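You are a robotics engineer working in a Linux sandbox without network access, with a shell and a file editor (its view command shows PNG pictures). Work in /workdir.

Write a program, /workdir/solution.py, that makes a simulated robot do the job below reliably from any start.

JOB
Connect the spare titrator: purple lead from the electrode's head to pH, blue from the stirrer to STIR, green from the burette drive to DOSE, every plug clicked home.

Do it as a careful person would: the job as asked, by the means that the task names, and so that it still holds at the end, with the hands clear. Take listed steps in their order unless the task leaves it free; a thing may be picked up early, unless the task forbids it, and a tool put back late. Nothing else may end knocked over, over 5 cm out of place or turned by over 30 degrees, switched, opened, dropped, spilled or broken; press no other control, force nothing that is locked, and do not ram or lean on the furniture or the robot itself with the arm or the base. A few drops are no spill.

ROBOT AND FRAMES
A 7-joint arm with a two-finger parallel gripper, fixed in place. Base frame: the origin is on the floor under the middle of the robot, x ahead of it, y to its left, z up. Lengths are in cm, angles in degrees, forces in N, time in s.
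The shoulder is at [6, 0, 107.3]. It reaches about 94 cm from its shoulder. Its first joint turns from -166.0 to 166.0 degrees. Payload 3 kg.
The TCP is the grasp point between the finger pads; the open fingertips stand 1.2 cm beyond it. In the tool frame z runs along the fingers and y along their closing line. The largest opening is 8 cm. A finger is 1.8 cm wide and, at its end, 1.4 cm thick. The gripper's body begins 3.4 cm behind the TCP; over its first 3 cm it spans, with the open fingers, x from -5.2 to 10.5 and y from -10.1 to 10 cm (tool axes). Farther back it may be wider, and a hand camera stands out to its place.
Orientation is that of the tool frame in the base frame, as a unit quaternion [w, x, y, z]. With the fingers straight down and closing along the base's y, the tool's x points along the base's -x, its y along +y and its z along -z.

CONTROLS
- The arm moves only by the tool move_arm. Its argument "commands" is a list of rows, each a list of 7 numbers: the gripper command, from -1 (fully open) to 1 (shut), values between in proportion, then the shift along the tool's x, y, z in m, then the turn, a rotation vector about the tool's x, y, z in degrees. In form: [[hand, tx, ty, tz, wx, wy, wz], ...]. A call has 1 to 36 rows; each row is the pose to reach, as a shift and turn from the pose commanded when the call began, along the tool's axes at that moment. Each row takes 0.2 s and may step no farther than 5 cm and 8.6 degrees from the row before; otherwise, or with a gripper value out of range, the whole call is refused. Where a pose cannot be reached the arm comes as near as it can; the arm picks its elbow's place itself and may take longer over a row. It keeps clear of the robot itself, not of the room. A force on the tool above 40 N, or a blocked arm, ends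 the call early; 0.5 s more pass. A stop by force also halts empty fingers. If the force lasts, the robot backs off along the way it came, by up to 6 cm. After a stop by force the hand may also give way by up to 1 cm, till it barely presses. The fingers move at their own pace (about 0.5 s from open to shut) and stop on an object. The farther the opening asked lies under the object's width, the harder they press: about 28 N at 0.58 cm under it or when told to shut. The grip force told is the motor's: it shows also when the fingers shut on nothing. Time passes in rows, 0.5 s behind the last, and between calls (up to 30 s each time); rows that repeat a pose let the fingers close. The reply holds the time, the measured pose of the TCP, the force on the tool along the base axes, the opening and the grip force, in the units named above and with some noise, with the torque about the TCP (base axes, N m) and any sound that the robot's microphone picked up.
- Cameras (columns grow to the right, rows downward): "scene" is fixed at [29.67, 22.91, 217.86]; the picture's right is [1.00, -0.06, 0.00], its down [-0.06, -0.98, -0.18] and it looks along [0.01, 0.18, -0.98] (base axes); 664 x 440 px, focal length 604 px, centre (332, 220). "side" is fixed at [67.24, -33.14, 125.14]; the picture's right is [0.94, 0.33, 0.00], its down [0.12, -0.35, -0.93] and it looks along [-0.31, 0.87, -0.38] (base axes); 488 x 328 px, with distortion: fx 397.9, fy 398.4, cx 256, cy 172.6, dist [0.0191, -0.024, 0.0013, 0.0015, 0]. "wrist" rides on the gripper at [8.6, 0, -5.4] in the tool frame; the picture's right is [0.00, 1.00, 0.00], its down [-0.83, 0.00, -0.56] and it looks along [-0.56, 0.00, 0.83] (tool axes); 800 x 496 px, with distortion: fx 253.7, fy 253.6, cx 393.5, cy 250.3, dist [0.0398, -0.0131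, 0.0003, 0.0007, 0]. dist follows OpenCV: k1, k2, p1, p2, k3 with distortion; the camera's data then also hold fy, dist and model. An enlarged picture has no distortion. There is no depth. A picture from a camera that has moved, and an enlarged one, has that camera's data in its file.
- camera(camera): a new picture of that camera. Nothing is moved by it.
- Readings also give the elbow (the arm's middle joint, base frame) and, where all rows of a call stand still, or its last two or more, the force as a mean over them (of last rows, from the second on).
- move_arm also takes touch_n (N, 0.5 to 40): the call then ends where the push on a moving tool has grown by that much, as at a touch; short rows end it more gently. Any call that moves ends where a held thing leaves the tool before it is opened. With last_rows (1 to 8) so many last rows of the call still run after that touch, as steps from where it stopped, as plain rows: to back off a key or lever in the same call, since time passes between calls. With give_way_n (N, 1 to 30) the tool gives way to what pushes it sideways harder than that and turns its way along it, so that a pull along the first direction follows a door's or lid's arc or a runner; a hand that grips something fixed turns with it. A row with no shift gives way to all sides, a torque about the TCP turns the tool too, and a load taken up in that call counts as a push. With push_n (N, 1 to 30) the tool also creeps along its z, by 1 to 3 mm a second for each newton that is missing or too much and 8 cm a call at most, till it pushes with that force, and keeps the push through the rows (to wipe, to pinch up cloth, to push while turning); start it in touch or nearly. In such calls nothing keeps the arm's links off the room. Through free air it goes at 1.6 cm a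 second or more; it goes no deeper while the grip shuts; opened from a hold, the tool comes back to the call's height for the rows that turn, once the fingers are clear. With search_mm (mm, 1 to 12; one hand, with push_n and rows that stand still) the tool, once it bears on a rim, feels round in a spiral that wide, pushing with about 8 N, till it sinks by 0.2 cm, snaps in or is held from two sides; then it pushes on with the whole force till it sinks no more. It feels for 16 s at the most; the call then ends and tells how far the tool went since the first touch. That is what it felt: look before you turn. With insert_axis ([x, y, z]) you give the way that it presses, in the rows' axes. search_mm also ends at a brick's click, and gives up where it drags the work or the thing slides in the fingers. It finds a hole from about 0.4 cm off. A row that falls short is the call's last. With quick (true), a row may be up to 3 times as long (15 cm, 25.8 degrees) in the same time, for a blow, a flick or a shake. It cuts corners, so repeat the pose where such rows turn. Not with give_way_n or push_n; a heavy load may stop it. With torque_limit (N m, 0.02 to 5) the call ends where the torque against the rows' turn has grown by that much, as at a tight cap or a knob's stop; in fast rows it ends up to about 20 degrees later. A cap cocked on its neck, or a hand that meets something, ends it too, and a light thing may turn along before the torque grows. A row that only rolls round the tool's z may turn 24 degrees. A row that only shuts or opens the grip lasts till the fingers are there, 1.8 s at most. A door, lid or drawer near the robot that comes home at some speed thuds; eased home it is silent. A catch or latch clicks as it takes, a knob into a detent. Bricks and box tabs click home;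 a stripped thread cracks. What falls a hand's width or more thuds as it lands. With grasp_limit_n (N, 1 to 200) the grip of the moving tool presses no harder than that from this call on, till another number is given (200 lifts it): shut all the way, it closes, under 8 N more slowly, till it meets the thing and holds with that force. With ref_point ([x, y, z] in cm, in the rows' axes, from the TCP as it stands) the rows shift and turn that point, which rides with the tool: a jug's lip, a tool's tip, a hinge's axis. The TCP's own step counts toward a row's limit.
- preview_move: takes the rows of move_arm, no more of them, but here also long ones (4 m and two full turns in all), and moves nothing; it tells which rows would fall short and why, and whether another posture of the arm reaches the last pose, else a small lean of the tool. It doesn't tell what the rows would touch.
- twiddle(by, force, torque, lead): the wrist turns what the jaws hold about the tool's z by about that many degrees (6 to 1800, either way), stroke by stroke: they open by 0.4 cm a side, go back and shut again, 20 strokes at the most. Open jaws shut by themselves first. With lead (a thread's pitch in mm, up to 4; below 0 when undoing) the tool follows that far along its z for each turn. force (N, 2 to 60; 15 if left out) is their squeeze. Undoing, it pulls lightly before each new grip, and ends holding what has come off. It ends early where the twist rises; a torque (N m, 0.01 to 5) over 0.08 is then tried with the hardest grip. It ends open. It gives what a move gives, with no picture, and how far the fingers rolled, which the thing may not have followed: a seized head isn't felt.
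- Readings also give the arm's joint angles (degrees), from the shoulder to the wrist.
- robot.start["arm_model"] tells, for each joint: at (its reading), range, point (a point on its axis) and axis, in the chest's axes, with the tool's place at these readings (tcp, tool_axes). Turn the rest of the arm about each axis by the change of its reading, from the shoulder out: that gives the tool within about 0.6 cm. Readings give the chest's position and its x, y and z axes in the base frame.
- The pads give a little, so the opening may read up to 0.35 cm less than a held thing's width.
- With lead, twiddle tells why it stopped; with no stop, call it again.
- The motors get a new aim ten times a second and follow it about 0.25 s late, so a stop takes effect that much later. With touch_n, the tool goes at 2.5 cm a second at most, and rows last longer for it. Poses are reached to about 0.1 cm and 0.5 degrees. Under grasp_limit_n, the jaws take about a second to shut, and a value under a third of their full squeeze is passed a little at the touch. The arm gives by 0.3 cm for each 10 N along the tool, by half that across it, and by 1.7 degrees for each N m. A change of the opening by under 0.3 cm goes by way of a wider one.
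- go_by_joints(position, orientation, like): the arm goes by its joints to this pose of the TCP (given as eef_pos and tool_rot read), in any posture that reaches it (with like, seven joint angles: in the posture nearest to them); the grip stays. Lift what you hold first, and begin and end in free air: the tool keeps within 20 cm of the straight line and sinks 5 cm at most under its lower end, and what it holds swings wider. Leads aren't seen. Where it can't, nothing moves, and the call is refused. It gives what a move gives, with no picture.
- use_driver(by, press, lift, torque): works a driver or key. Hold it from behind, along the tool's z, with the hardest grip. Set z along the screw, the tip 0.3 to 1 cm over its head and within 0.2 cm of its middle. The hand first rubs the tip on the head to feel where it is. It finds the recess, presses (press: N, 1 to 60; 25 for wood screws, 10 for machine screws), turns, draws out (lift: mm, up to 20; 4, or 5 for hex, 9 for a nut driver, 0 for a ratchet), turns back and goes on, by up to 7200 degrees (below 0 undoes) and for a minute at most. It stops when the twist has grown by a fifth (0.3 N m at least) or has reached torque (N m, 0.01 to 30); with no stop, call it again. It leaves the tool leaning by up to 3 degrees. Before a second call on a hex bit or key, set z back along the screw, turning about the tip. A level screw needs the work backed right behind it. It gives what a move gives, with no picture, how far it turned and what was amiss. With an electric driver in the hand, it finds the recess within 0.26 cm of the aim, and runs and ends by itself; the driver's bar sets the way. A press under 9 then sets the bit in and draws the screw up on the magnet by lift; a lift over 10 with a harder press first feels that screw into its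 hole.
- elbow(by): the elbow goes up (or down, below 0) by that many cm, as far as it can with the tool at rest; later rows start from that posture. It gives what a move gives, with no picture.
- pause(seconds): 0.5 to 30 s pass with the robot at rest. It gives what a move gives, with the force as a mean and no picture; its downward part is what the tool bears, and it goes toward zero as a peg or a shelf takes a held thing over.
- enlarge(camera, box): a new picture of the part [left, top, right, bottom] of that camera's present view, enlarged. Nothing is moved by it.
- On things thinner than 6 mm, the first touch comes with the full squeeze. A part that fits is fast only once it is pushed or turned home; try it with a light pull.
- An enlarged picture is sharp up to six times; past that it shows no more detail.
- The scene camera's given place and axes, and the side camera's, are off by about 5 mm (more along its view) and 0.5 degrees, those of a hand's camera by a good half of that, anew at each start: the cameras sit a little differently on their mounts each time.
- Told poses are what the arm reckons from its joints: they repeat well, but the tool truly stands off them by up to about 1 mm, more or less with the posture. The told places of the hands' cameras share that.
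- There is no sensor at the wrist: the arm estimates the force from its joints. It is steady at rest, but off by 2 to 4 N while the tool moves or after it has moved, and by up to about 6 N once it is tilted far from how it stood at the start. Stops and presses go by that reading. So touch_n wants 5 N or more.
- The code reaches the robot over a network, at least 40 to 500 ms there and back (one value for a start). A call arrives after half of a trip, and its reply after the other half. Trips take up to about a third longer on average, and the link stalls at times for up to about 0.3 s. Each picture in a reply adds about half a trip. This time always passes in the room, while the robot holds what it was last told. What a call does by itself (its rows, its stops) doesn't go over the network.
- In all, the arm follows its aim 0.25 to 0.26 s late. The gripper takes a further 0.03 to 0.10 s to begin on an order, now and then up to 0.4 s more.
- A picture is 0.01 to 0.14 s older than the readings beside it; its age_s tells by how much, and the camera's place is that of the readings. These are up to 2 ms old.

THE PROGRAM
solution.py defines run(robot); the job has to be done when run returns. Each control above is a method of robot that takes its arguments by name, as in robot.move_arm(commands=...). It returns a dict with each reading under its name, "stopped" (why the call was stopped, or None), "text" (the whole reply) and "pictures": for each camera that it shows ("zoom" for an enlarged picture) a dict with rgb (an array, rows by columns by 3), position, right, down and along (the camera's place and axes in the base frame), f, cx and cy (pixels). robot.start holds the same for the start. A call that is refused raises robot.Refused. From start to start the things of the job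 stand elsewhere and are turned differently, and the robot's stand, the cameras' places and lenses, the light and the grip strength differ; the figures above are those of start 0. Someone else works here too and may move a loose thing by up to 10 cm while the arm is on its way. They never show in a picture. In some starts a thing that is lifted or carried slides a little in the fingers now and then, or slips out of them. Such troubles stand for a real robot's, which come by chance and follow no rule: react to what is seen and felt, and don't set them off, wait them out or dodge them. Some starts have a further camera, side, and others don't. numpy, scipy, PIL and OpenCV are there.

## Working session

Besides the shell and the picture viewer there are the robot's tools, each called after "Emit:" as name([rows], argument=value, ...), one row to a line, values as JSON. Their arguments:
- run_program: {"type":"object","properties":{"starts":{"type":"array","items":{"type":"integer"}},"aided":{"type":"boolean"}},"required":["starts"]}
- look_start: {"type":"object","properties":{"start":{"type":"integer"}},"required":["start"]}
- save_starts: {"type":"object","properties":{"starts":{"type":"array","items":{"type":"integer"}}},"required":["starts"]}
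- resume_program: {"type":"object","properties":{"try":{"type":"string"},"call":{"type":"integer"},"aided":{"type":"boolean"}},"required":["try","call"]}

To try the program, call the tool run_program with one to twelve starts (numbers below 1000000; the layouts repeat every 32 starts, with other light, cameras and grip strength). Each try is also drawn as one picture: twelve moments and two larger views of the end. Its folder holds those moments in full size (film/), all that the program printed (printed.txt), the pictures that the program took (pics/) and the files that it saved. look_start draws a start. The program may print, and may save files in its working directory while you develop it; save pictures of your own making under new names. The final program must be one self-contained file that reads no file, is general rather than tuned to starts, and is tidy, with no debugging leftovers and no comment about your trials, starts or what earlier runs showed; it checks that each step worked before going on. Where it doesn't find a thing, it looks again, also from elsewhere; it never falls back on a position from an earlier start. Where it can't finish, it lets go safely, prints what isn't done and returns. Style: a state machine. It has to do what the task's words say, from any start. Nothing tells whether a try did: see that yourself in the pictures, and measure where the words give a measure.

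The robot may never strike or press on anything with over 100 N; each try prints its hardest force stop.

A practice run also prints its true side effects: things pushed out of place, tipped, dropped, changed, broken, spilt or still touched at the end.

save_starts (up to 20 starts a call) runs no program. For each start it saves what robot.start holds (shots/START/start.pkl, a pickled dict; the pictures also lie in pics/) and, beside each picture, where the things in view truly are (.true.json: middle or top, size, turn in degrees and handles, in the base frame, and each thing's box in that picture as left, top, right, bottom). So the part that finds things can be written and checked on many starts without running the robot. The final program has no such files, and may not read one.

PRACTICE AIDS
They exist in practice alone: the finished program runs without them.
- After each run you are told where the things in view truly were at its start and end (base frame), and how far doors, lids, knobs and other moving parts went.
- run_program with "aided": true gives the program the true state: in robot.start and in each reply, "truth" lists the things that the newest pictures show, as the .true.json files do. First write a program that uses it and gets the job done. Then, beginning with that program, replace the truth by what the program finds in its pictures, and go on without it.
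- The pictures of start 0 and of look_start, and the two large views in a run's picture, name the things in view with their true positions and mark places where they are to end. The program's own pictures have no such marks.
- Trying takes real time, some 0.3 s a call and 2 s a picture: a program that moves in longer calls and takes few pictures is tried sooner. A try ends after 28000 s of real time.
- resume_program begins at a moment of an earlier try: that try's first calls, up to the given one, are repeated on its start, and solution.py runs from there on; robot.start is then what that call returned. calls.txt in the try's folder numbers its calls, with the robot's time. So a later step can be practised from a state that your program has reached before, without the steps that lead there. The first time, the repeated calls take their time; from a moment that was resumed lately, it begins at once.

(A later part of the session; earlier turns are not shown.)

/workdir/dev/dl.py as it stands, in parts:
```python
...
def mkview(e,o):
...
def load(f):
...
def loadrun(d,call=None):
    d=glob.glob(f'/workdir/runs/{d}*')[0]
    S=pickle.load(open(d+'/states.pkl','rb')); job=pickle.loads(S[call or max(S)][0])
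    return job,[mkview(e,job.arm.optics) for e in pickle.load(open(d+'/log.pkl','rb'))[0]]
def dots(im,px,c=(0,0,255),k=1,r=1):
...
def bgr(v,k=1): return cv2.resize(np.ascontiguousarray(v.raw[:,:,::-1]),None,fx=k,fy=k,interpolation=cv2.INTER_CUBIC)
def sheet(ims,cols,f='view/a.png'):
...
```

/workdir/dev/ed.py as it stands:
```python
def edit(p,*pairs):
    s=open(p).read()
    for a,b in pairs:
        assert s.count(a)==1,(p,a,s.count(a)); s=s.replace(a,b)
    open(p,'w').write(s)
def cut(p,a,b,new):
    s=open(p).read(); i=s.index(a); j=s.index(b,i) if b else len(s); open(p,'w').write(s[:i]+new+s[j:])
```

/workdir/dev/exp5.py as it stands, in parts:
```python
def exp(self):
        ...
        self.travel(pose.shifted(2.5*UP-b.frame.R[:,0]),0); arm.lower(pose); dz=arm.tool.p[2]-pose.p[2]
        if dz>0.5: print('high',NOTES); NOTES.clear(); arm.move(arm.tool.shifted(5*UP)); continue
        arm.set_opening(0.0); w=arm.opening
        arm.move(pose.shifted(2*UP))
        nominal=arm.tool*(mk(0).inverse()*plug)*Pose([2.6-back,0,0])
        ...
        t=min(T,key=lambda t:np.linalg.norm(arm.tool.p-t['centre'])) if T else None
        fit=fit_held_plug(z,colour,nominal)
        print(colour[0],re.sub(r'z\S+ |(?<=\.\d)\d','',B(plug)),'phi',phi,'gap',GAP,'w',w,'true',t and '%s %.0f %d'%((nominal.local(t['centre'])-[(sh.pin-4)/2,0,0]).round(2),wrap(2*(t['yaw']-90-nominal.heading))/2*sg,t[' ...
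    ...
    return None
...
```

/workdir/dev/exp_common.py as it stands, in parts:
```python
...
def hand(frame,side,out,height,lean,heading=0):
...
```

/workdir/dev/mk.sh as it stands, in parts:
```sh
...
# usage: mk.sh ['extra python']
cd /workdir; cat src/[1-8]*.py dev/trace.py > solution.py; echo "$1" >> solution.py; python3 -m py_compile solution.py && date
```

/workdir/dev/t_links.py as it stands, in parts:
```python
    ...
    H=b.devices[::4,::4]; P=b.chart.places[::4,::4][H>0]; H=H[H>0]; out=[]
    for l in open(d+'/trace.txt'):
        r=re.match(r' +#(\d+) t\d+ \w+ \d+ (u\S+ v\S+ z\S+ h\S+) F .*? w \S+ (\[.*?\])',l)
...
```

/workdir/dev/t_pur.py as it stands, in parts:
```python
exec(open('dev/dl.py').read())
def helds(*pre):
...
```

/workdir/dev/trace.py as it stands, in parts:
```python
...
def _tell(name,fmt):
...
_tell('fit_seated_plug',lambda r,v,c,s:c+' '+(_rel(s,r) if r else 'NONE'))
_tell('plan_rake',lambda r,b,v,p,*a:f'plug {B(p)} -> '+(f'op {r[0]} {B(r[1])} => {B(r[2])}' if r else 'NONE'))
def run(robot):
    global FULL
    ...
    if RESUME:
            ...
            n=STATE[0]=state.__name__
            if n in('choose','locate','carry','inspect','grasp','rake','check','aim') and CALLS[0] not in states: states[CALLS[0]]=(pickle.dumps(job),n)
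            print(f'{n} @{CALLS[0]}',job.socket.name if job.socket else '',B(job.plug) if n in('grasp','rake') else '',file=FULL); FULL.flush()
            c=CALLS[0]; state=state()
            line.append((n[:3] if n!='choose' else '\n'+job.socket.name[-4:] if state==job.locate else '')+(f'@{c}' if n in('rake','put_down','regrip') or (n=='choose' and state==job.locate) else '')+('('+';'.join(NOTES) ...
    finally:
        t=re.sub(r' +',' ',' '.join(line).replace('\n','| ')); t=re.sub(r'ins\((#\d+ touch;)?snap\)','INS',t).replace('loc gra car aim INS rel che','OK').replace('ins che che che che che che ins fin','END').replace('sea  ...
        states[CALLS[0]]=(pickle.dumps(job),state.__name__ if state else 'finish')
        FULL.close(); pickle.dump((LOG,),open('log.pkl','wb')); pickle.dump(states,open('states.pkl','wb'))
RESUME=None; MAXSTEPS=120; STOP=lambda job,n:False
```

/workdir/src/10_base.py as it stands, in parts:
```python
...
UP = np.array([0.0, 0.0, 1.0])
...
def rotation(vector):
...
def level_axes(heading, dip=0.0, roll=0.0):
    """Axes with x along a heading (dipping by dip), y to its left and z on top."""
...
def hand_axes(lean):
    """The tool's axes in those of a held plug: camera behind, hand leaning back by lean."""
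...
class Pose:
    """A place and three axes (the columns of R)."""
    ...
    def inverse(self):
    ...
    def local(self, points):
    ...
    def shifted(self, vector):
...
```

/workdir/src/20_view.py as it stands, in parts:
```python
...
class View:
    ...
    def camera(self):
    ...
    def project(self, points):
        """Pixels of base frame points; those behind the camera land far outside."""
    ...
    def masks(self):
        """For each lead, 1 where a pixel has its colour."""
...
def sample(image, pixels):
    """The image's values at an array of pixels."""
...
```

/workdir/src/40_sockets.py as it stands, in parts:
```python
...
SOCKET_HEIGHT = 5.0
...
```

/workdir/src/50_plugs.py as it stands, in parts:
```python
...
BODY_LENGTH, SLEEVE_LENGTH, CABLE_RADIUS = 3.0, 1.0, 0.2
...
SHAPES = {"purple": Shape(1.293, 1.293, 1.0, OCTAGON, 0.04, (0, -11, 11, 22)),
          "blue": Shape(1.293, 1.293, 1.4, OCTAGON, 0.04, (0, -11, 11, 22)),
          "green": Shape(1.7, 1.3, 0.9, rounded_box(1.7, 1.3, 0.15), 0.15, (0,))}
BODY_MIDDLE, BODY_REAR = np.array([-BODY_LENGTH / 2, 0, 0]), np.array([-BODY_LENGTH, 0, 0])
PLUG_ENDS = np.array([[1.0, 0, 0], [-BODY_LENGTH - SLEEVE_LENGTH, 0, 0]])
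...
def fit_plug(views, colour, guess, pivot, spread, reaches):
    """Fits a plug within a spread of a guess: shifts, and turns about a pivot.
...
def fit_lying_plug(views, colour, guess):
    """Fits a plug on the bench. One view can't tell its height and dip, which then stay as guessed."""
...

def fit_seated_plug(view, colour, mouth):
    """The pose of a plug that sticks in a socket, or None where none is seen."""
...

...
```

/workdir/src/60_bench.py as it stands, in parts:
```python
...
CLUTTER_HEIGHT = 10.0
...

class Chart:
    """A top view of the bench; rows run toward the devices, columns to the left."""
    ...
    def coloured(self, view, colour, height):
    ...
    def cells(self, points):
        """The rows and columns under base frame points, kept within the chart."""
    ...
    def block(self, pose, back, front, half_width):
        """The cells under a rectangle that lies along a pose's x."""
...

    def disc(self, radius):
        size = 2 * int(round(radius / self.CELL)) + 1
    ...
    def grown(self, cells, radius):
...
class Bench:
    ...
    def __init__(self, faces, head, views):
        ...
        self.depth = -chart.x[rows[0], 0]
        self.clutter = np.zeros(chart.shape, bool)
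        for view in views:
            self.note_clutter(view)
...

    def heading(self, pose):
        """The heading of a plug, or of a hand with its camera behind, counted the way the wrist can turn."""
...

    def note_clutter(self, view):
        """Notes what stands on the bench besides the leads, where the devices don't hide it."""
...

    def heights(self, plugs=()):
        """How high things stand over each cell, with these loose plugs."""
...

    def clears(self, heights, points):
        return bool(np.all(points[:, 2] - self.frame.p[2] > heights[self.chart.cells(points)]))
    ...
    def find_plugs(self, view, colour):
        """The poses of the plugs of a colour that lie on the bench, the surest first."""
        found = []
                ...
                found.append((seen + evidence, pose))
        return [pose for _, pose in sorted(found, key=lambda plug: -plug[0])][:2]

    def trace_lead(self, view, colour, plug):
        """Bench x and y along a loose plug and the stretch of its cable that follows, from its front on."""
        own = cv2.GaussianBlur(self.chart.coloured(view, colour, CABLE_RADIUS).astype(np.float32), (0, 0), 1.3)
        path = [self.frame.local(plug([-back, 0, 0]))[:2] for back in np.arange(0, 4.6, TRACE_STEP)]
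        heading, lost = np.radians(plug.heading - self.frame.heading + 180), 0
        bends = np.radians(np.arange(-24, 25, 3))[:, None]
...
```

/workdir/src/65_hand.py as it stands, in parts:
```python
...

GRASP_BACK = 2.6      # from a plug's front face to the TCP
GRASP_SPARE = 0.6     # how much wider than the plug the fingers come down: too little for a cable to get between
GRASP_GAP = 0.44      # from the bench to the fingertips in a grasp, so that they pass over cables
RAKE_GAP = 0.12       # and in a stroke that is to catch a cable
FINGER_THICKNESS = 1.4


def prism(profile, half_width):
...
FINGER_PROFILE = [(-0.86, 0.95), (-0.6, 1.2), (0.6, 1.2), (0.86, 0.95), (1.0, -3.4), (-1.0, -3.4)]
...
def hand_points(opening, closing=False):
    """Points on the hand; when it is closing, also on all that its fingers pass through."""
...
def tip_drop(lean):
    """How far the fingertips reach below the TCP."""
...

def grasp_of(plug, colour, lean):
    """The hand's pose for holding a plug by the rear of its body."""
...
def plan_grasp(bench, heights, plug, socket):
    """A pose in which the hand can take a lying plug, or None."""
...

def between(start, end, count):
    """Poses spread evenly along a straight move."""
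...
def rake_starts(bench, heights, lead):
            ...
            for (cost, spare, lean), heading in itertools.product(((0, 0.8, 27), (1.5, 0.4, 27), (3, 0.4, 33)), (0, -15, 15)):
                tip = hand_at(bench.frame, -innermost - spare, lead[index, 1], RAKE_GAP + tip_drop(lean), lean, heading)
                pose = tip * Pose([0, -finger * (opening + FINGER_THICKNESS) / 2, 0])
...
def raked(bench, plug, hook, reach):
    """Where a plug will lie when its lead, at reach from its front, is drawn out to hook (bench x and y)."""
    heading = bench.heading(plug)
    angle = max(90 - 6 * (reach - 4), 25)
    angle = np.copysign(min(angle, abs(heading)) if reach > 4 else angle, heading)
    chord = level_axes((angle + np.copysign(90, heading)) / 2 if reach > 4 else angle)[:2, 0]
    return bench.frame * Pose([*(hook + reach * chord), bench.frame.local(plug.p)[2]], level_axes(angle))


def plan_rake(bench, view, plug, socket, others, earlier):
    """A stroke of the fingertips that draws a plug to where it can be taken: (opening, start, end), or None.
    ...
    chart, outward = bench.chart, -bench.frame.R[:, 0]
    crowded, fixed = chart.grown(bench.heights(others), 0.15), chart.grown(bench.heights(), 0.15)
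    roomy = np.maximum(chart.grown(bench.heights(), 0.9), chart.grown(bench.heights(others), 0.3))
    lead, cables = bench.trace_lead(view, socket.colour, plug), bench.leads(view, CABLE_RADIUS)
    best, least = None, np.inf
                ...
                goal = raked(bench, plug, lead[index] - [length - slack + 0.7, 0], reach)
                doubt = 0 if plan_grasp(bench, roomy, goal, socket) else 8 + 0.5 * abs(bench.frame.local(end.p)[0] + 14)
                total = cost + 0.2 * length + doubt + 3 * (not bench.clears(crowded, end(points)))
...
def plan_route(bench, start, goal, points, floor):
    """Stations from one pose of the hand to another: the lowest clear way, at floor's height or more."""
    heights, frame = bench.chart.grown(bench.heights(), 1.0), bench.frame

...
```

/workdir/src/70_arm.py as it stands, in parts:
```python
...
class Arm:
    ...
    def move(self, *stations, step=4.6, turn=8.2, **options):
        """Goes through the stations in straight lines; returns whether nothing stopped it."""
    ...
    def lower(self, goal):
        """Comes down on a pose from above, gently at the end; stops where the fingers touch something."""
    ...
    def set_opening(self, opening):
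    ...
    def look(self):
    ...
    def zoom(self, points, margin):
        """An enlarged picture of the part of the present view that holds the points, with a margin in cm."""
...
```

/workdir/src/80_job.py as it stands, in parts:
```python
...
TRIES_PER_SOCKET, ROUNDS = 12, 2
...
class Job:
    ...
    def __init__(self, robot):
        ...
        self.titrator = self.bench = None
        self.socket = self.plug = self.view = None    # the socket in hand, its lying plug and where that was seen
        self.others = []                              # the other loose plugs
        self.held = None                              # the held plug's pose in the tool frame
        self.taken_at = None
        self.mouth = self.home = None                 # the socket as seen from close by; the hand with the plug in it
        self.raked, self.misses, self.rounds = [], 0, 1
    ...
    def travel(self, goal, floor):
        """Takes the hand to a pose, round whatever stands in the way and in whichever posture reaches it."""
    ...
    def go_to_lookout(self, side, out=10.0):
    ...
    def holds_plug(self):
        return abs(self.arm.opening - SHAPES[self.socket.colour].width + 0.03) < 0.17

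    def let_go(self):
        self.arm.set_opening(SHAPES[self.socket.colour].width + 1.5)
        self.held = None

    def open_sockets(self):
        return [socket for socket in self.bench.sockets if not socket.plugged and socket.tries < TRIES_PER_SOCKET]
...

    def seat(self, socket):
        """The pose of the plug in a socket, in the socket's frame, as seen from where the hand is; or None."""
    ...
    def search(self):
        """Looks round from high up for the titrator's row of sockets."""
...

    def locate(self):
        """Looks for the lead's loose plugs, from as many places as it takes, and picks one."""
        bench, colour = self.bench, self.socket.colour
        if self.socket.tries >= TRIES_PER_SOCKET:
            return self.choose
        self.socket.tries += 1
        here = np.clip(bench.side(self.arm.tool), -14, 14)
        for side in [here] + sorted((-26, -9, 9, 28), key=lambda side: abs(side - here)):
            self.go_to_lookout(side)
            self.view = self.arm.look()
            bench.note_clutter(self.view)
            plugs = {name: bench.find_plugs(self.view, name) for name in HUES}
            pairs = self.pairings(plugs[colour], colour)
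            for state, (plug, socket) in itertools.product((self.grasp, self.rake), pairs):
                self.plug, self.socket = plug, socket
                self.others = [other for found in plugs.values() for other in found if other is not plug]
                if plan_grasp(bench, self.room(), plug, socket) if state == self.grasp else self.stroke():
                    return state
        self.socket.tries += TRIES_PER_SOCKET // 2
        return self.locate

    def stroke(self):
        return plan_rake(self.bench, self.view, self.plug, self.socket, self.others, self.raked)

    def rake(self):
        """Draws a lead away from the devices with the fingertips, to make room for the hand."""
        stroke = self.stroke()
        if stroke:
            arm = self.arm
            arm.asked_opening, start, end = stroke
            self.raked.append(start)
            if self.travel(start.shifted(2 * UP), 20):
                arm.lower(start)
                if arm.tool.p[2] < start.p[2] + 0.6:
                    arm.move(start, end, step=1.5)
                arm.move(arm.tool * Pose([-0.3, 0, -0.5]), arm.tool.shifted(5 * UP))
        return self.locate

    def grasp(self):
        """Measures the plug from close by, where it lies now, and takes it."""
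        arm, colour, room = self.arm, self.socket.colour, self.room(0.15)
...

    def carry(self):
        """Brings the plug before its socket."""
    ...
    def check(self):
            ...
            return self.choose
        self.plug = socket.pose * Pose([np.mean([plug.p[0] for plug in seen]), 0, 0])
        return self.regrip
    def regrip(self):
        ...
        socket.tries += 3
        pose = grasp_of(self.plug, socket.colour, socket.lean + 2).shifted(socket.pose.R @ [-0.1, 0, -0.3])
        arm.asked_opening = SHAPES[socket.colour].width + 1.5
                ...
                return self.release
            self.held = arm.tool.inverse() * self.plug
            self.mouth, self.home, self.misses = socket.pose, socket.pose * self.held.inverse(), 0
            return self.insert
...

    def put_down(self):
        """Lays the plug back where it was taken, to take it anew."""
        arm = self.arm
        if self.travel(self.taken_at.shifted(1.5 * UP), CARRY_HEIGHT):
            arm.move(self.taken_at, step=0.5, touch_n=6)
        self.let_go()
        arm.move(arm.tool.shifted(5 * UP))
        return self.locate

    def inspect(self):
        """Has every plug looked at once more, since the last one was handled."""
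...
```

Emit:
run_program(starts=[4,28,22], aided=true)

```text
start 4: the program ran to its end; ended at 221 s after 144 calls; force stops 0; side effects: none; picture: runs/023_start4/film.png
truly, at the start (base frame, cm): green lead middle [38.4, 34.0, 74.3]; green plug middle [21.8, 49.1, 74.6], turned 47.0 degrees; green plug middle [54.7, 18.5, 74.6], turned -133.0 degrees; blue lead middle [32.7, 52.3, 74.3]; blue plug middle [19.3, 70.6, 74.7], turned 35.0 degrees; blue plug middle [45.7, 33.7, 74.7], turned -145.0 degrees; purple lead middle [42.9, 41.1, 74.3]; purple plug middle [27.1, 59.7, 74.7], turned 40.0 degrees; purple plug middle [58.4, 22.1, 74.7], turned -140.0 degrees
truly, at the end (base frame, cm): green lead middle [38.2, 34.6, 74.3]; green plug middle [21.3, 49.5, 74.6], turned 45.0 degrees; green plug middle [54.2, 19.2, 74.6], turned -141.0 degrees; blue lead middle [33.1, 45.2, 74.3]; blue plug middle [24.0, 65.1, 74.7], turned -1.0 degrees; blue plug middle [45.5, 26.5, 74.7], turned -150.0 degrees; purple lead middle [48.3, 35.3, 74.3]; purple plug middle [27.8, 48.4, 74.7], turned 56.0 degrees; purple plug middle [70.8, 27.8, 74.7], turned -81.0 degrees; square titrant bottle middle [11.2, 72.7, 78.4], turned -45.0 degrees; head thumb nut middle [4.5, 67.4, 74.8], turned -45.0 degrees; vent filter middle [16.9, 79.4, 76.8], turned -45.0 degrees; valve lever middle [13.0, 81.8, 76.3], turned -45.0 degrees; head thumb nut middle [0.2, 71.6, 74.8], turned -45.0 degrees; green hose union middle [10.7, 85.6, 77.0], turned -45.0 degrees; union holder middle [10.7, 85.6, 75.1], turned -45.0 degrees
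truly, parts that move: mailer left inner wall turns from 90 (shut) to 0 (open) degrees: 0 at the start, 0 to 0 on the way, 0 at the end; mailer left wall top turns from 90 (shut) to 0 (open) degrees: 0 at the start, 0 to 0 on the way, 0 at the end; mailer left outer wall turns from 90 (shut) to 0 (open) degrees: 0 at the start, 0 to 0 on the way, 0 at the end; mailer left back ear turns from 90 (shut) to 0 (open) degrees: 0 at the start, 0 to 0 on the way, 0 at the end
p u-28.1 v8.5 h-95 phi 45 gap 0.15 w 1.29 true [-0.36  0.09  0.11] 1 95 fit [-0.18 -0.    0.3 ] -6 
p u-29.8 v8.0 h-86 phi 55 gap 0.15 w 1.29 true [-1.56  0.   -0.01] 1 90 fit [-1.37  0.04  0.02] 0 
p u-31.6 v7.5 h-56 phi 20 gap 0.15 w 1.29 true [-0.17 -0.01  0.01] -0 91 fit [ 0.01 -0.01  0.01] -1 
p u-32.6 v7.1 h-57 phi 40 gap 0.15 w 1.29 true [-0.12 -0.03  0.06] 1 90 fit [0.07 0.03 0.02] 0 
b u-11.5 v11.6 h-103 phi 45 gap 0.44 w 1.29 true [-0.94  0.12  0.42] -2 96 fit [-0.87  0.02  0.56] -7 
b u-12.7 v11.5 h-88 phi 55 gap 0.44 w 1.29 true [-2.31  0.06  0.36] -4 87 fit None 
b u-14.7 v13.4 h-68 phi 20 gap 0.44 w 1.26 true [-0.24 -0.    0.05] -0 89 fit [-0.03 -0.02 -0.  ] 0 
b u-15.5 v13.2 h-64 phi 40 gap 0.44 w 1.2 true [-0.81 -0.06 -0.27] -6 90 fit None 
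b u27.1 v2.6 h66 phi 55 gap 0.15 w 1.29 true [-0.73  0.08  0.15] 0 89 fit [-0.64  0.04  0.12] 1 
  cpu 12 plugged [0, 0, 0, 0, 0, 0]

start 28: the program ran to its end; ended at 166 s after 122 calls; force stops 0; side effects: none; picture: runs/023_start28/film.png
truly, at the start (base frame, cm): green lead middle [54.5, 16.2, 74.3]; green plug middle [53.4, 38.6, 74.6], turned 2.0 degrees; green plug middle [55.3, -6.2, 74.6], turned -178.0 degrees; blue lead middle [59.8, 26.9, 74.4]; blue plug middle [55.8, 49.1, 74.7], turned 8.0 degrees; blue plug middle [68.7, 6.5, 74.7], turned -140.0 degrees; purple lead middle [61.9, 11.3, 74.3]; purple plug middle [61.9, 35.7, 74.7], turned 0.0 degrees; purple plug middle [60.5, -13.2, 74.7], turned 178.0 degrees
truly, at the end (base frame, cm): green lead middle [53.8, 16.1, 74.3]; green plug middle [49.8, 38.0, 74.6], turned 17.0 degrees; green plug middle [53.6, -6.3, 74.6], turned 177.0 degrees; blue lead middle [55.6, 32.5, 74.4]; blue plug middle [56.1, 52.8, 74.7], turned -41.0 degrees; blue plug middle [64.6, 12.3, 74.7], turned -156.0 degrees; purple lead middle [58.5, 4.7, 74.3]; purple plug middle [61.3, 28.4, 74.7], turned -19.0 degrees; purple plug middle [64.9, -17.8, 74.7], turned -140.0 degrees; square titrant bottle middle [64.3, 58.5, 78.4], turned -90.0 degrees; head thumb nut middle [55.8, 59.5, 74.8], turned -90.0 degrees; vent filter middle [73.1, 59.2, 76.8], turned -90.0 degrees; valve lever middle [72.1, 63.6, 76.3], turned -90.0 degrees; head thumb nut middle [55.8, 65.5, 74.8], turned -90.0 degrees; green hose union middle [73.1, 68.0, 77.0], turned -90.0 degrees; union holder middle [73.1, 68.0, 75.1], turned -90.0 degrees
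truly, parts that move: mailer left inner wall turns from 90 (shut) to 0 (open) degrees: 0 at the start, 0 to 0 on the way, 0 at the end; mailer left wall top turns from 90 (shut) to 0 (open) degrees: 0 at the start, 0 to 0 on the way, 0 at the end; mailer left outer wall turns from 90 (shut) to 0 (open) degrees: 0 at the start, 0 to 0 on the way, 0 at the end; mailer left back ear turns from 90 (shut) to 0 (open) degrees: 0 at the start, 0 to 0 on the way, 0 at the end
p u-30.6 v9.8 h-92 phi 45 gap 0.15 w 1.3 true [-1.84 -0.02 -0.07] 2 90 fit None 
p u-30.6 v9.5 h-62 phi 55 gap 0.15 w 1.26 true [0.04 0.03 0.02] 0 91 fit [0.2  0.01 0.12] -1 
p u-33.0 v7.3 h-40 phi 20 gap 0.15 w 1.26 true [-0.09  0.09 -0.  ] -0 92 fit [ 0.01 -0.    0.08] -2 
p u-33.7 v6.8 h-41 phi 40 gap 0.15 w 1.3 true [-0.32 -0.    0.09] -1 90 fit [-0.3  -0.07  0.15] -0 
b u34.4 v14.6 h97 phi 45 gap 0.15 w 1.26 true [-0.9  -0.    0.03] 0 91 fit [-0.86 -0.02  0.15] -1 
b u35.2 v14.5 h74 phi 55 gap 0.15 w 1.29 true [-0.41 -0.    0.04] 0 90 fit [-0.28 -0.03  0.1 ] -0 
b u37.7 v13.2 h51 phi 20 gap 0.15 w 1.3 true [-0.49 -0.01  0.04] -1 90 fit [-0.4   0.04  0.12] 0 
  cpu 11 plugged [0, 0, 0, 0, 0, 0]

start 22: the program ran to its end; ended at 43 s after 45 calls; force stops 0; side effects: none; picture: runs/023_start22/film.png
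truly, at the start (base frame, cm): green lead middle [27.2, 41.8, 74.3]; green plug middle [10.5, 56.7, 74.6], turned 48.0 degrees; green plug middle [43.8, 26.6, 74.6], turned -132.0 degrees; blue lead middle [27.3, 58.0, 74.3]; blue plug middle [7.2, 68.6, 74.7], turned 60.0 degrees; blue plug middle [46.4, 46.0, 74.7], turned -126.0 degrees; purple lead middle [35.9, 46.8, 74.4]; purple plug middle [20.4, 65.8, 74.7], turned 31.0 degrees; purple plug middle [52.4, 28.7, 74.7], turned -136.0 degrees; green case middle [60.3, 13.6, 74.8], turned -51.0 degrees; tin middle [66.3, 19.7, 74.8], turned -30.0 degrees; white flask middle [54.9, 7.2, 74.9], turned -37.0 degrees
truly, at the end (base frame, cm): green lead middle [27.2, 41.8, 74.3]; green plug middle [10.5, 56.7, 74.6], turned 48.0 degrees; green plug middle [43.8, 26.6, 74.6], turned -132.0 degrees; blue lead middle [27.3, 58.0, 74.3]; blue plug middle [7.2, 68.6, 74.7], turned 60.0 degrees; blue plug middle [46.4, 46.0, 74.7], turned -126.0 degrees; purple lead middle [35.9, 46.8, 74.4]; purple plug middle [20.4, 65.8, 74.7], turned 31.0 degrees; purple plug middle [52.4, 28.7, 74.7], turned -136.0 degrees; square titrant bottle middle [4.1, 79.8, 78.4], turned -45.0 degrees; head thumb nut middle [-2.6, 74.5, 74.8], turned -45.0 degrees; vent filter middle [9.8, 86.5, 76.8], turned -45.0 degrees; valve lever middle [6.0, 88.8, 76.3], turned -45.0 degrees; head thumb nut middle [-6.9, 78.7, 74.8], turned -45.0 degrees; green hose union middle [3.6, 92.7, 77.0], turned -45.0 degrees; union holder middle [3.6, 92.7, 75.1], turned -45.0 degrees
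  cpu 8 plugged [0, 0, 0, 0, 0, 0]
```

```bash
cd /workdir; cat > /tmp/t2.py <<'E'
exec(open('dev/dl.py').read())
import re
ims=[]
for d in sorted(glob.glob('runs/019*')+glob.glob('runs/021*')):
    V,o,T=load(d+'/log.pkl'); txt=open(d+'/trace.txt').read()
    m=re.search(r'grasp @(\d+) DOSE',txt)
    if not m: continue
    c=int(m.group(1)); v=[v for v in V if v.tag.startswith('grasp') and int(v.tag.split('#')[1])>c][0]
    im=np.ascontiguousarray(bgr(v)[::-1,::-1][:,200:600]); im=cv2.resize(im,None,fx=.45,fy=.45,interpolation=cv2.INTER_AREA); cv2.putText(im,d[5:],(4,16),0,0.5,(0,0,255),1); ims.append(im)
    seg=txt[m.start():]; print(d[5:],[re.sub(r' +',' ',l)[:60] for l in seg.split('\n') if 'fit_held' in l or 'fit_seated_plug green' in l][:2])
sheet(ims,7)
E
python3 /tmp/t2.py
```

```text
019_start0 [' fit_held_plug [0.53, -0.0, -0.05] [0.0, -1.8, 0.4]', ' fit_seated_plug green [0.02, 0.02, -0.0] [2.6, 0.1, -0.1]']
019_start11 [' fit_held_plug [0.06, 0.0, 0.02] [-0.0, -1.7, 0.4]', ' fit_seated_plug green [-0.06, 0.01, -0.01] [2.6, 0.8, 0.0]']
019_start9 [' fit_held_plug [0.16, 0.07, 0.13] [0.0, -3.2, 0.1]', ' fit_seated_plug green [-0.12, 0.03, 0.0] [1.9, -0.5, -1.2]']
021_start1 [' fit_held_plug [0.1, -0.01, 0.05] [-0.0, -0.6, 0.4]', ' fit_seated_plug green [-0.08, 0.03, -0.0] [2.3, 0.4, -0.0]']
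021_start10 [' fit_held_plug [-0.13, -0.03, 0.01] [-0.0, -0.6, -0.0]', ' fit_seated_plug green [-0.07, 0.0, -0.01] [0.1, -0.3, -0.7]']
021_start11 [' fit_held_plug [0.23, -0.02, 0.05] [0.0, 1.2, 0.3]', ' fit_seated_plug green [-0.08, 0.02, -0.01] [3.1, 0.2, -1.1]']
021_start12 [' fit_held_plug [0.07, -0.04, 0.03] [-0.0, -0.1, 0.2]', ' fit_seated_plug green [-0.09, 0.01, -0.0] [2.0, 0.4, -0.1]']
021_start13 [' fit_held_plug [0.03, -0.08, -0.06] [-0.0, 2.2, 0.1]', ' fit_seated_plug green [-0.01, 0.03, -0.01] [2.0, -0.4, -0.0']
021_start3 [' fit_held_plug [0.29, 0.01, 0.09] [-0.0, -5.7, -0.0]', ' fit_seated_plug green [-0.11, 0.01, -0.01] [2.8, 0.4, 0.9]']
021_start4 [' fit_held_plug [0.04, 0.02, -0.02] [0.0, -0.1, 0.2]', ' fit_seated_plug green [-0.06, -0.0, -0.02] [2.5, -0.3, -0.5']
021_start5 [' fit_held_plug [0.25, -0.01, 0.11] [0.0, -2.6, -0.2]', ' fit_seated_plug green [0.01, -0.01, -0.01] [2.6, 0.3, -0.0]']
021_start6 [' fit_held_plug [0.6, -0.04, -0.08] [0.0, 1.4, 0.1]', ' fit_seated_plug green [-0.07, 0.02, -0.0] [2.3, 0.3, -0.5]']
021_start7 [' fit_held_plug NONE', ' fit_seated_plug green [-0.08, 0.06, -0.01] [1.2, 1.0, -3.7]']
021_start8 [' fit_held_plug [0.32, 0.03, 0.17] [-0.0, -5.6, 0.2]', ' fit_seated_plug green [-0.08, 0.0, -0.01] [2.1, -0.2, -0.2]']
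```

View /workdir/view/a.png

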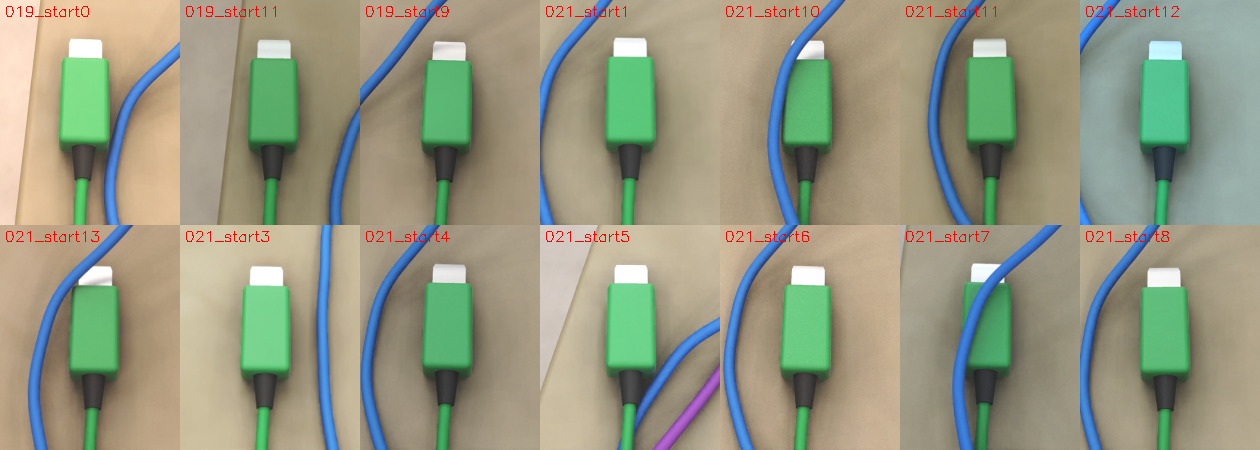

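```bash
cd /workdir; python3 - <<'E'
exec(open('dev/ed.py').read())
# ---- plugs
edit('src/50_plugs.py',('''def fit_seated_plug(''','''def fit_raised_plug(views, colour, guess):
    """Fits a plug that other leads hold off the bench, somewhere on the first view's ray through the guess."""
    middle = guess * Pose(BODY_MIDDLE)
    ray = views[0].camera.p - middle.p
    starts = [middle.shifted(lift * ray / ray[2]) * Pose([0, 0, 0], level_axes(0, dip)) * Pose(-BODY_MIDDLE)
              for lift, dip in itertools.product((0.7, 1.5, 2.3, 3.1, 4.0, 5.0), (-20, 0, 20))]
    fits = [fit_plug(views, colour, start, BODY_MIDDLE, (1, 1, 1, 20, 15, 20), (0.5, 0.3, 0.15, 0.1)) for start in starts]
    pose, seen = max(fits, key=lambda fit: min(fit[1]))
    return Pose(pose.p, level_axes(pose.heading, pose.dip)), min(seen)


def lies_covered(view, colour, plug):
    """Whether another lead lies on a plug where the fingers are to hold it."""
    half = SHAPES[colour].width / 2 - 0.15
    top = view.project(plug([[x, y, 0.9] for x in np.linspace(-3.4, -1.4, 15) for y in np.linspace(-half, half, 9)]))
    return sum(sample(view.masks[other], top).mean() for other in HUES if other != colour) > 0.08


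def fit_seated_plug('''))
# ---- bench
edit('src/60_bench.py',('''class Chart:''','''class Loose:
    """A plug that lies on the bench."""

    def __init__(self, colour, pose):
        self.colour, self.pose = colour, pose

    @property
    def middle(self):
        return self.pose(BODY_MIDDLE)


class Chart:'''),
('''        self.clutter = np.zeros(chart.shape, bool)
''','''        self.inland = cv2.distanceTransform(self.top.astype(np.uint8), cv2.DIST_L2, 3) * chart.CELL + 0.2
        self.clutter = np.zeros(chart.shape, bool)
'''),
('''    def heading(self, pose):''','''    def out(self, point):
        """How far a point lies before the devices."""
        return -self.frame.local(point)[0]

    def heading(self, pose):'''),
('''    def note_clutter(''','''    def cables(self, view, plug):
        """The cells under cables, on the bench or a little over it, but for a plug and its own tail."""
        chart = self.chart
        own = chart.block(plug.pose, -7, 1.8, SHAPES[plug.colour].width / 2 + 0.6)
        return np.any([chart.coloured(view, colour, height) & ~(own & (colour == plug.colour))
                       for colour in HUES for height in (CABLE_RADIUS, 1.0)], axis=0)

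    def note_clutter('''))
cut('src/60_bench.py','    def heights(','    def clears(','''    def heights(self, margin, plugs=()):
        """How high things stand over each cell, with these loose plugs and a margin round everything."""
        chart = self.chart
        fixed = [self.devices, self.clutter * np.float32(CLUTTER_HEIGHT)]
        fixed += [chart.block(socket.pose, -4, 0, 0.9) * np.float32(SOCKET_HEIGHT + 0.8)
                  for socket in self.sockets if socket.plugged and not socket.upright]
        loose = [chart.block(plug.pose, -3.7, 0.9, SHAPES[plug.colour].width / 2) * np.float32(1.3) for plug in plugs]
        return chart.grown(np.max([chart.grown(np.max(fixed, axis=0), 0.3), *loose], axis=0), margin)

''')
edit('src/60_bench.py',('''        """The poses of the plugs of a colour that lie on the bench, the surest first."""''','''        """The plugs of a colour that lie on the bench, the surest first."""'''),
("return [pose for _, pose in sorted(found","return [Loose(colour, pose) for _, pose in sorted(found"),
("    def trace_lead(self, view, colour, plug):","    def trace_lead(self, view, plug):"),
("self.chart.coloured(view, colour, CABLE_RADIUS).astype(np.float32), (0, 0), 1.3)","self.chart.coloured(view, plug.colour, CABLE_RADIUS).astype(np.float32), (0, 0), 1.3)"),
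("self.frame.local(plug([-back, 0, 0]))","self.frame.local(plug.pose([-back, 0, 0]))"),
("np.radians(plug.heading - self.frame.heading + 180)","np.radians(plug.pose.heading - self.frame.heading + 180)"))
# ---- hand
cut('src/65_hand.py','GRASP_BACK =','FINGER_THICKNESS =','''GRASP_BACK = 2.6      # from a plug's front face to the TCP
GRASP_SPARE = 0.6     # how much wider than the plug the fingers come down: too little for a cable to get between
SKEW_SLIP = 0.013     # how far a plug slides forward for each degree that the shutting fingers turn it
LOW_GAP = 0.14        # from the bench to the fingertips, for a deep grip or to catch a cable
HIGH_GAP = 0.44       # and where they are to pass over cables
SAFE_INLAND = 3.0     # a plug nearer than this to the bench's edge is in danger of falling
''')
cut('src/65_hand.py','def grasp_of(','def between(','''def grasp_of(plug, colour, lean, back=GRASP_BACK, gap=LOW_GAP):
    """The hand's pose for holding a plug."""
    return plug * Pose([-back, 0, gap + tip_drop(lean) - SHAPES[colour].height / 2], hand_axes(lean))


class Grip:
    """A way to take a lying plug. Fingers that come down askew turn the plug into line as they shut."""

    def __init__(self, bench, plug, lean, skew, back, cables):
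        slant = np.radians(abs(skew))
        self.opening = SHAPES[plug.colour].width / np.cos(slant) + 1.8 * np.tan(slant) + GRASP_SPARE
        self.aligned = plug.pose * Pose([SKEW_SLIP * abs(skew) - back, 0, 0], level_axes(skew)) * Pose([back, 0, 0])
        sweep = np.linspace(-1, 1, 41) * (self.opening / 2 + FINGER_THICKNESS + 0.1)
        swept = self.aligned([[x - back, y, 0] for x in (-0.5, 0, 0.5, 1) for y in sweep])
        gap = HIGH_GAP if cables is not None and cables[bench.chart.cells(swept)].any() else LOW_GAP
        pose = grasp_of(self.aligned, plug.colour, lean, back, gap)
        lowest = pose([[x, 0, z] for x, z in FINGER_PROFILE])[:, 2].min() - bench.frame.p[2]
        self.pose = pose.shifted(max(gap - lowest, 0) * UP)
        self.points = self.pose(hand_points(round(self.opening, 1), closing=True))


def plan_grip(bench, heights, plug, lean=None, cables=None, most=55):
    """The least skew grip that the hand has room for, or None.

    With a lean it is one that can bring the plug home; without, any that will do to move it.
    """
    sense = -np.sign(bench.heading(plug.pose))
    level = Loose(plug.colour, Pose(plug.pose.p, level_axes(plug.pose.heading)))
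    if lean:
        ways = [(lying, lean, skew, GRASP_BACK) for skew in (0, 8, 16, 24) for lying in (plug, level)]
    else:
        ways = [(level, lean, skew, back + SKEW_SLIP * skew) for back in (1.7, 0.8, 2.4)
                for skew in (0, 15, 30, 40, 48, 55) for lean in (26, 10) if skew <= most and (back == 1.7 or skew <= 30)]
    for lying, lean, skew, back in ways:
        grip = Grip(bench, lying, lean, sense * skew, back, cables)
        if bench.heading(grip.pose) > -125 and bench.clears(heights, grip.points):
            return grip
    return None


def elbow_room(bench, plug):
    """The cells that have to be free of other plugs before a plug is drawn out from the devices."""
    chart, out = bench.chart, bench.out(plug.middle)
    beside = np.abs(chart.y - bench.frame.local(plug.middle)[1]) < 5.2
    return beside & (-chart.x > out) & (-chart.x < max(out, 8) + 5)


def plan_spot(bench, view, plug, others, taboo=None):
    """The nearest pose in which to lay a plug so that it is safe and can be taken for its socket, or None.

    It is laid with its pin turned toward the devices, as its cable turns it half way back.
    """
    chart, heights, cables = bench.chart, bench.heights(0.8, others), bench.cables(view, plug)
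    x, y, _ = bench.frame.local(plug.middle)
    heading, spots = bench.heading(plug.pose), []
    lying = lambda place, angle: bench.frame * Pose([*place, 0.65], level_axes(angle)) * Pose(-BODY_MIDDLE)
    for dx, dy in itertools.product(np.arange(-10, 8.0), np.arange(-7, 8.0)):
        cell = chart.cells(bench.frame([x + dx, y + dy, 0]))
        if bench.inland[cell] > SAFE_INLAND + 1.7 and not (taboo is not None and taboo[cell]):
            limit = np.interp(-x - dx, [10, 14], [62, 90])
            spot = lying((x + dx, y + dy), np.clip(heading, -limit, limit))
            under = cables[chart.cells(spot([[a, b, 0] for a in (-3, -2, -1, 0) for b in np.arange(-2, 2.1, 0.25)]))]
            stretch = dy * np.sin(np.radians(heading))
            spots.append((np.hypot(dx, dy) + 2 * max(stretch, 0) + 2.5 * under.any(), (x + dx, y + dy), spot))
    relaxed = np.copysign(min(abs(heading) + 10, 98), heading)
    for _, place, spot in sorted(spots, key=lambda spot: spot[0]):
        if (bench.clears(heights, grasp_of(spot, plug.colour, 26, 1.7)(hand_points(4.0, closing=True)))
                and plan_grip(bench, heights, Loose(plug.colour, lying(place, relaxed)), 29.5)):
            return spot
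    return None


''')
edit('src/65_hand.py',("RAKE_GAP + tip_drop(lean)","LOW_GAP + tip_drop(lean)"),
("    heading = bench.heading(plug)\n    angle = max(","    heading = bench.heading(plug.pose)\n    angle = max("),
("    return bench.frame * Pose([*(hook + reach * chord), bench.frame.local(plug.p)[2]], level_axes(angle))","    return Loose(plug.colour, bench.frame * Pose([*(hook + reach * chord), 0.65], level_axes(angle)))"),
("def plan_rake(bench, view, plug, socket, others, earlier):","def plan_rake(bench, view, plug, others, earlier):"),
("""    crowded, fixed = chart.grown(bench.heights(others), 0.15), chart.grown(bench.heights(), 0.15)
    roomy = np.maximum(chart.grown(bench.heights(), 0.9), chart.grown(bench.heights(others), 0.3))
""","""    crowded, fixed = bench.heights(0.15, others), bench.heights(0.15)
    roomy = np.maximum(bench.heights(0.9), crowded)
"""),
("bench.trace_lead(view, socket.colour, plug)","bench.trace_lead(view, plug)"),
("plan_grasp(bench, roomy, goal, socket)","plan_grip(bench, roomy, goal, most=30)"),
("bench.chart.grown(bench.heights(), 1.0), bench.frame","bench.heights(0.7), bench.frame"))

# ---- job
edit('src/80_job.py',
('''        self.socket = self.plug = self.view = None    # the socket in hand, its lying plug and where that was seen
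        self.others = []                              # the other loose plugs
        self.held = None                              # the held plug's pose in the tool frame
        self.taken_at = None
''','''        self.socket = None                            # the socket in hand
        self.view, self.plugs = None, []              # the last look over the bench, and the loose plugs in it
        self.plug = self.spot = None                  # the plug in hand, and where to lay it if it isn't for the socket
        self.held = None                              # the held plug's pose in the tool frame
'''),
('''SHAPES[self.socket.colour].width + 0.03) < 0.17''','''SHAPES[self.plug.colour].width + 0.03) < 0.17'''),
('''self.arm.set_opening(SHAPES[self.socket.colour].width + 1.5)''','''self.arm.set_opening(SHAPES[self.plug.colour].width + 1.5)'''))
cut('src/80_job.py','    def open_sockets(','    def seat(','''    def come_over(self, pose, floor):
        """Brings the hand close over a pose, keeping off the devices on the way down."""
        return self.travel(pose.shifted(2.5 * UP - self.bench.frame.R[:, 0]), floor)

    def open_sockets(self):
        """The sockets that are still to be tried. An upright one has to wait for its lead's other end."""
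        sockets = self.bench.sockets
        return [socket for socket in sockets if not socket.plugged and socket.tries < TRIES_PER_SOCKET
                and not (socket.upright and sum(s.plugged for s in sockets if s.colour == socket.colour) == 0)]

    def plug_for(self, socket):
        """The loose plug that serves a socket, or None. A lead's left end serves its left socket."""
        bench = self.bench
        plugs = sorted((p for p in self.plugs if p.colour == socket.colour), key=lambda p: bench.side(p.pose))
        twin, = (s for s in bench.sockets if s.colour == socket.colour and s is not socket)
        left = bench.side(socket.pose) > bench.side(twin.pose)
        if len(plugs) == 2:
            return plugs[int(left)]
        return plugs[0] if plugs and (twin.plugged or (bench.heading(plugs[0].pose) > 0) == left) else None

    def others(self):
        return [plug for plug in self.plugs if plug is not self.plug]

    def grip(self, margin, cables=None):
        """How to take the plug in hand, for its socket or to lay it on its spot."""
        heights = self.bench.heights(margin, self.others())
        return plan_grip(self.bench, heights, self.plug, None if self.spot else self.socket.lean, cables)

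    def stroke(self):
        return plan_rake(self.bench, self.view, self.plug, self.others(), self.raked)

    def can_shift(self, plug, taboo=None):
        """Whether a plug can be picked up and laid on a better spot; makes it the plug in hand."""
        self.plug = plug
        self.spot = plan_spot(self.bench, self.view, plug, self.others(), taboo)
        return bool(self.spot and self.grip(0.3))

    def make_room(self, plug, taboo=None):
        """The state that brings a plug out to where it can be taken, or first another out of its way; or None."""
        chart, zone = self.bench.chart, elbow_room(self.bench, plug)
        if self.can_shift(plug, taboo):
            return self.measure
        for other in self.others():
            further_out = self.bench.out(other.middle) > self.bench.out(plug.middle)
            state = further_out and zone[chart.cells(other.middle)] and self.make_room(other, chart.grown(zone, 2))
            if state:
                return state
        self.plug = plug
        return self.rake if self.stroke() else None

''')
cut('src/80_job.py','    def locate(','    def carry(','''    def locate(self):
        """Looks for the socket's plug, from as many places as it takes, and sees what has to be done to take it."""
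        bench, socket = self.bench, self.socket
        if socket.tries >= TRIES_PER_SOCKET:
            return self.choose
        socket.tries += 1
        here = np.clip(bench.side(self.arm.tool), -14, 14)
        for side in [here] + sorted((-26, -9, 9, 28), key=lambda side: abs(side - here)):
            self.go_to_lookout(side)
            self.view = self.arm.look()
            bench.note_clutter(self.view)
            self.plugs = [plug for colour in HUES for plug in bench.find_plugs(self.view, colour)]
            wanted = self.plug_for(socket)
            for plug in self.plugs:
                at_edge = bench.inland[bench.chart.cells(plug.middle)] < SAFE_INLAND
                if at_edge and plug is not wanted and socket.tries < 4 and self.can_shift(plug):
                    return self.measure
            if wanted:
                self.plug, self.spot = wanted, None
                state = self.measure if self.grip(0.3) else self.make_room(wanted, bench.chart.around(wanted.middle, 2))
                if state:
                    return state
        socket.tries += TRIES_PER_SOCKET // 2
        return self.locate

    def rake(self):
        """Draws a lead away from the devices with the fingertips, to make room for the hand."""
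        arm, stroke = self.arm, self.stroke()
        if stroke:
            arm.asked_opening, start, end = stroke
            self.raked.append(start)
            if self.come_over(start, 20):
                arm.lower(start)
                if arm.tool.p[2] < start.p[2] + 0.6:
                    arm.move(start, end, step=1.0)
                arm.move(arm.tool * Pose([-0.3, 0, -0.5]), arm.tool.shifted(5 * UP))
        return self.locate

    def measure(self):
        """Looks down on the plug from close by, to see where it lies now and whether it lies free."""
        arm, bench, plug, grip = self.arm, self.bench, self.plug, self.grip(0.3)
        arm.asked_opening = grip.opening
        over = Pose(plug.middle + 19 * UP, level_axes(grip.aligned.heading) @ hand_axes(5))
        if not self.travel(over.shifted(max(6 - bench.out(over.p), 0) * -bench.frame.R[:, 0]), 22):
            return self.locate
        self.close_view = arm.zoom(plug.pose(PLUG_ENDS), 2.0)
        plug.pose, seen = fit_lying_plug([self.close_view], plug.colour, plug.pose)
        if seen < 0.35:
            return self.locate
        if self.spot or (self.grip(0.15) and not lies_covered(self.close_view, plug.colour, plug.pose)):
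            return self.grasp
        self.spot = plan_spot(bench, self.view, plug, self.others(), bench.chart.around(plug.middle, 3.3))
        return self.grasp

    def grasp(self):
        """Comes down over the plug, sees from behind how high and level it lies, and takes it."""
        arm, plug = self.arm, self.plug
        cables = self.bench.cables(self.close_view, plug)
        grip = self.grip(0.15, cables)
        if not grip:
            return self.rake
        arm.asked_opening = grip.opening
        if not self.come_over(grip.pose, 0):
            return self.locate
        views = [self.close_view, arm.zoom(plug.pose(PLUG_ENDS), 2.0)]
        for fit in (fit_lying_plug, fit_raised_plug):
            pose, seen = fit(views, plug.colour, plug.pose)
            if seen > 0.5:
                plug.pose = pose
                grip = self.grip(0.0, cables) or grip
                break
        arm.asked_opening = grip.opening
        arm.lower(grip.pose)
        if arm.tool.p[2] < grip.pose.p[2] + 0.45:
            arm.set_opening(0.0)
        if arm.asked_opening > 0 or not (self.holds_plug() or self.spot and arm.opening > 0.5):
            self.let_go()
            arm.move(arm.tool.shifted(5 * UP))
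            return self.rake if arm.opening > 0 and self.socket.tries % 3 == 0 else self.locate
        held = arm.tool.inverse() * grip.aligned
        self.held = Pose(held.p * [1, 0, 1], rotation([0, np.degrees(np.arctan2(-held.R[2, 0], held.R[0, 0])), 0]))
        self.misses = 0
        return self.lay_down if self.spot else self.carry

    def lay_down(self):
        """Lifts the held plug over the other leads and lays it on its spot."""
        arm, goal = self.arm, self.spot * self.held.inverse()
        arm.move(arm.tool.shifted(max(goal.p[2] + 2 - arm.tool.p[2], 0) * UP), step=1.0)
        if self.travel(goal.shifted(2 * UP), 0):
            arm.lower(goal.shifted(0.1 * UP))
        self.let_go()
        arm.move(arm.tool.shifted(5 * UP), step=1.5)
        return self.locate

''')
cut('src/80_job.py','    def put_down(','    def inspect(','''    def put_down(self):
        """Finds a spot before the socket for a plug that has to be taken anew."""
        bench = self.bench
        self.plug.pose = bench.frame * Pose([-4.5, bench.side(self.socket.pose), 0.65])
        self.spot = plan_spot(bench, self.view, self.plug, self.others()) or self.plug.pose
        return self.lay_down

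''')
edit('src/80_job.py',
('''        self.plug = socket.pose * Pose([np.mean([plug.p[0] for plug in seen]), 0, 0])''','''        self.plug = Loose(socket.colour, socket.pose * Pose([np.mean([plug.p[0] for plug in seen]), 0, 0]))'''),
('''grasp_of(self.plug, socket.colour, socket.lean + 2).shifted(socket.pose.R @ [-0.1, 0, -0.3])''','''grasp_of(self.plug.pose, socket.colour, socket.lean + 2, GRASP_BACK + 0.1)'''),
('''self.held = arm.tool.inverse() * self.plug
''','''self.held = arm.tool.inverse() * self.plug.pose
'''),
('''        self.held = None                              # the held''','''        self.close_view = None                        # the close look down on it
        self.held = None                              # the held'''))
edit('src/60_bench.py',('''    def disc(self''','''    def around(self, point, radius):
        """The cells within a radius of a base frame point."""
        return np.linalg.norm(self.places - self.frame.local(point)[:2], axis=2) < radius

    def disc(self'''))
# ---- harness
edit('dev/trace.py',
("_tell('plan_rake',lambda r,b,v,p,*a:f'plug {B(p)} -> '","_tell('fit_raised_plug',lambda r,v,c,g:f'{B(r[0])} dip {r[0].dip:.1f} seen {r[1]:.2f}')\n_tell('lies_covered',lambda r,*a:r and 'COVERED')\n_tell('plan_spot',lambda r,b,v,p,*a:f'{p.colour} {B(p.pose)} -> {r and B(r)}')\n_tell('plan_rake',lambda r,b,v,p,*a:f'plug {B(p.pose)} -> '"),
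("'inspect','grasp','rake','check','aim')","'inspect','measure','rake','check','aim','lay_down')"),
("B(job.plug) if n in('grasp','rake') else ''","job.plug.colour+' '+B(job.plug.pose) if n in('measure','rake') else ''"),
("(f'@{c}' if n in('rake','put_down','regrip')","(f'{job.plug.colour[0]}@{c}' if n in('rake','put_down','regrip','lay_down')"),
(".replace('loc gra car aim INS rel che','OK')",".replace('loc mea gra car aim INS rel che','OK').replace('loc mea gra lay','mv')"),
("MAXSTEPS=120","MAXSTEPS=220"))
edit('dev/trace.py',("""(f'{job.plug.colour[0]}@{c}' if n in('rake','put_down','regrip','lay_down') or (n=='choose' and state==job.locate) else '')""","""(f'{job.plug.colour[0]}@{c}' if n in('rake','put_down','regrip','lay_down') else f'@{c}' if (n=='choose' and state==job.locate) else '')"""))
E
cat > dev/t_rake.py <<'E'
exec(open('dev/dl.py').read())
# usage: t_rake.py run:call[:socket index] ...   what locate decides on the picture taken at that call
ims=[]
for arg in sys.argv[1:]:
    r,c,*k=arg.split(':'); c=int(c); d=glob.glob(f'runs/{r}')[0]; S=pickle.load(open(d+'/states.pkl','rb')); L=pickle.load(open(d+'/log.pkl','rb'))[0]
    job=pickle.loads(S[max(k for k in S if k<=c)][0]); b=job.bench
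    if not hasattr(b,'inland'): b.inland=cv2.distanceTransform(b.top.astype(np.uint8), cv2.DIST_L2, 3) * b.chart.CELL + 0.2
    v=[mkview(e,job.arm.optics) for e in L if e[0].startswith('locate') and int(e[0].split('#')[1])<=c][-1]
    job.go_to_lookout=lambda *a:0; job.arm.look=lambda:v
    job.socket=b.sockets[int(k[0])] if k else job.socket or b.sockets[0]; job.socket.tries=0
    t=time.time(); st=job.locate().__name__; t=time.time()-t; im=bgr(v,1.3)
    def B(p): q=b.frame.local(p.p); return 'u%.1f v%.1f h%.0f'%(q[1],-q[0],b.heading(p))
    P=lambda pts,col,r=1:dots(im,v.project(np.array(pts)),col,1.3,r)
    txt=''
    if st=='rake':
        s=job.stroke(); txt=f'op {s[0]} {B(s[1])} => {B(s[2])}'
        for side in(-1,1): P([q([0.6,side*(s[0]/2+.7),1.2]) for q in [s[1]]+between(s[1],s[2],14)],(0,0,255),2)
    elif st=='measure':
        g=job.grip(0.3,b.cables(v,job.plug)); txt=f'grip {B(g.pose)} z{g.pose.p[2]-74:.2f} op {g.opening:.1f}'+(f' spot {B(job.spot)}' if job.spot else '')
        P(g.pose([[x,s*(g.opening/2+y),1.2] for x in(-.8,.8) for y in(0,1.4) for s in(-1,1)]),(0,0,255))
        if job.spot: P(job.spot([[x,0,0] for x in np.arange(-3,1,.3)]),(0,255,255),2)
    print(arg,st,job.plug and job.plug.colour,job.plug and B(job.plug.pose),txt,'%.1fs'%t)
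    ims.append(np.ascontiguousarray(im[::-1,::-1][280:600,150:900]))
sheet([cv2.resize(i,None,fx=.66,fy=.66,interpolation=cv2.INTER_AREA) for i in ims],3)
E
python3 dev/t_rake.py $(for s in 1 2 3 4 5 6 7 8 10 11 12 13; do echo 021_start$s:17; done) 021_start13:24 021_start4:38 021_start4:204:0
```

```text
Traceback (most recent call last):
  File "/workdir/dev/t_rake.py", line 11, in <module>
    t=time.time(); st=job.locate().__name__; t=time.time()-t; im=bgr(v,1.3)
                      ~~~~~~~~~~^^
  File "<string>", line 1302, in locate
  File "<string>", line 1197, in grip
TypeError: 'list' object is not callable
```

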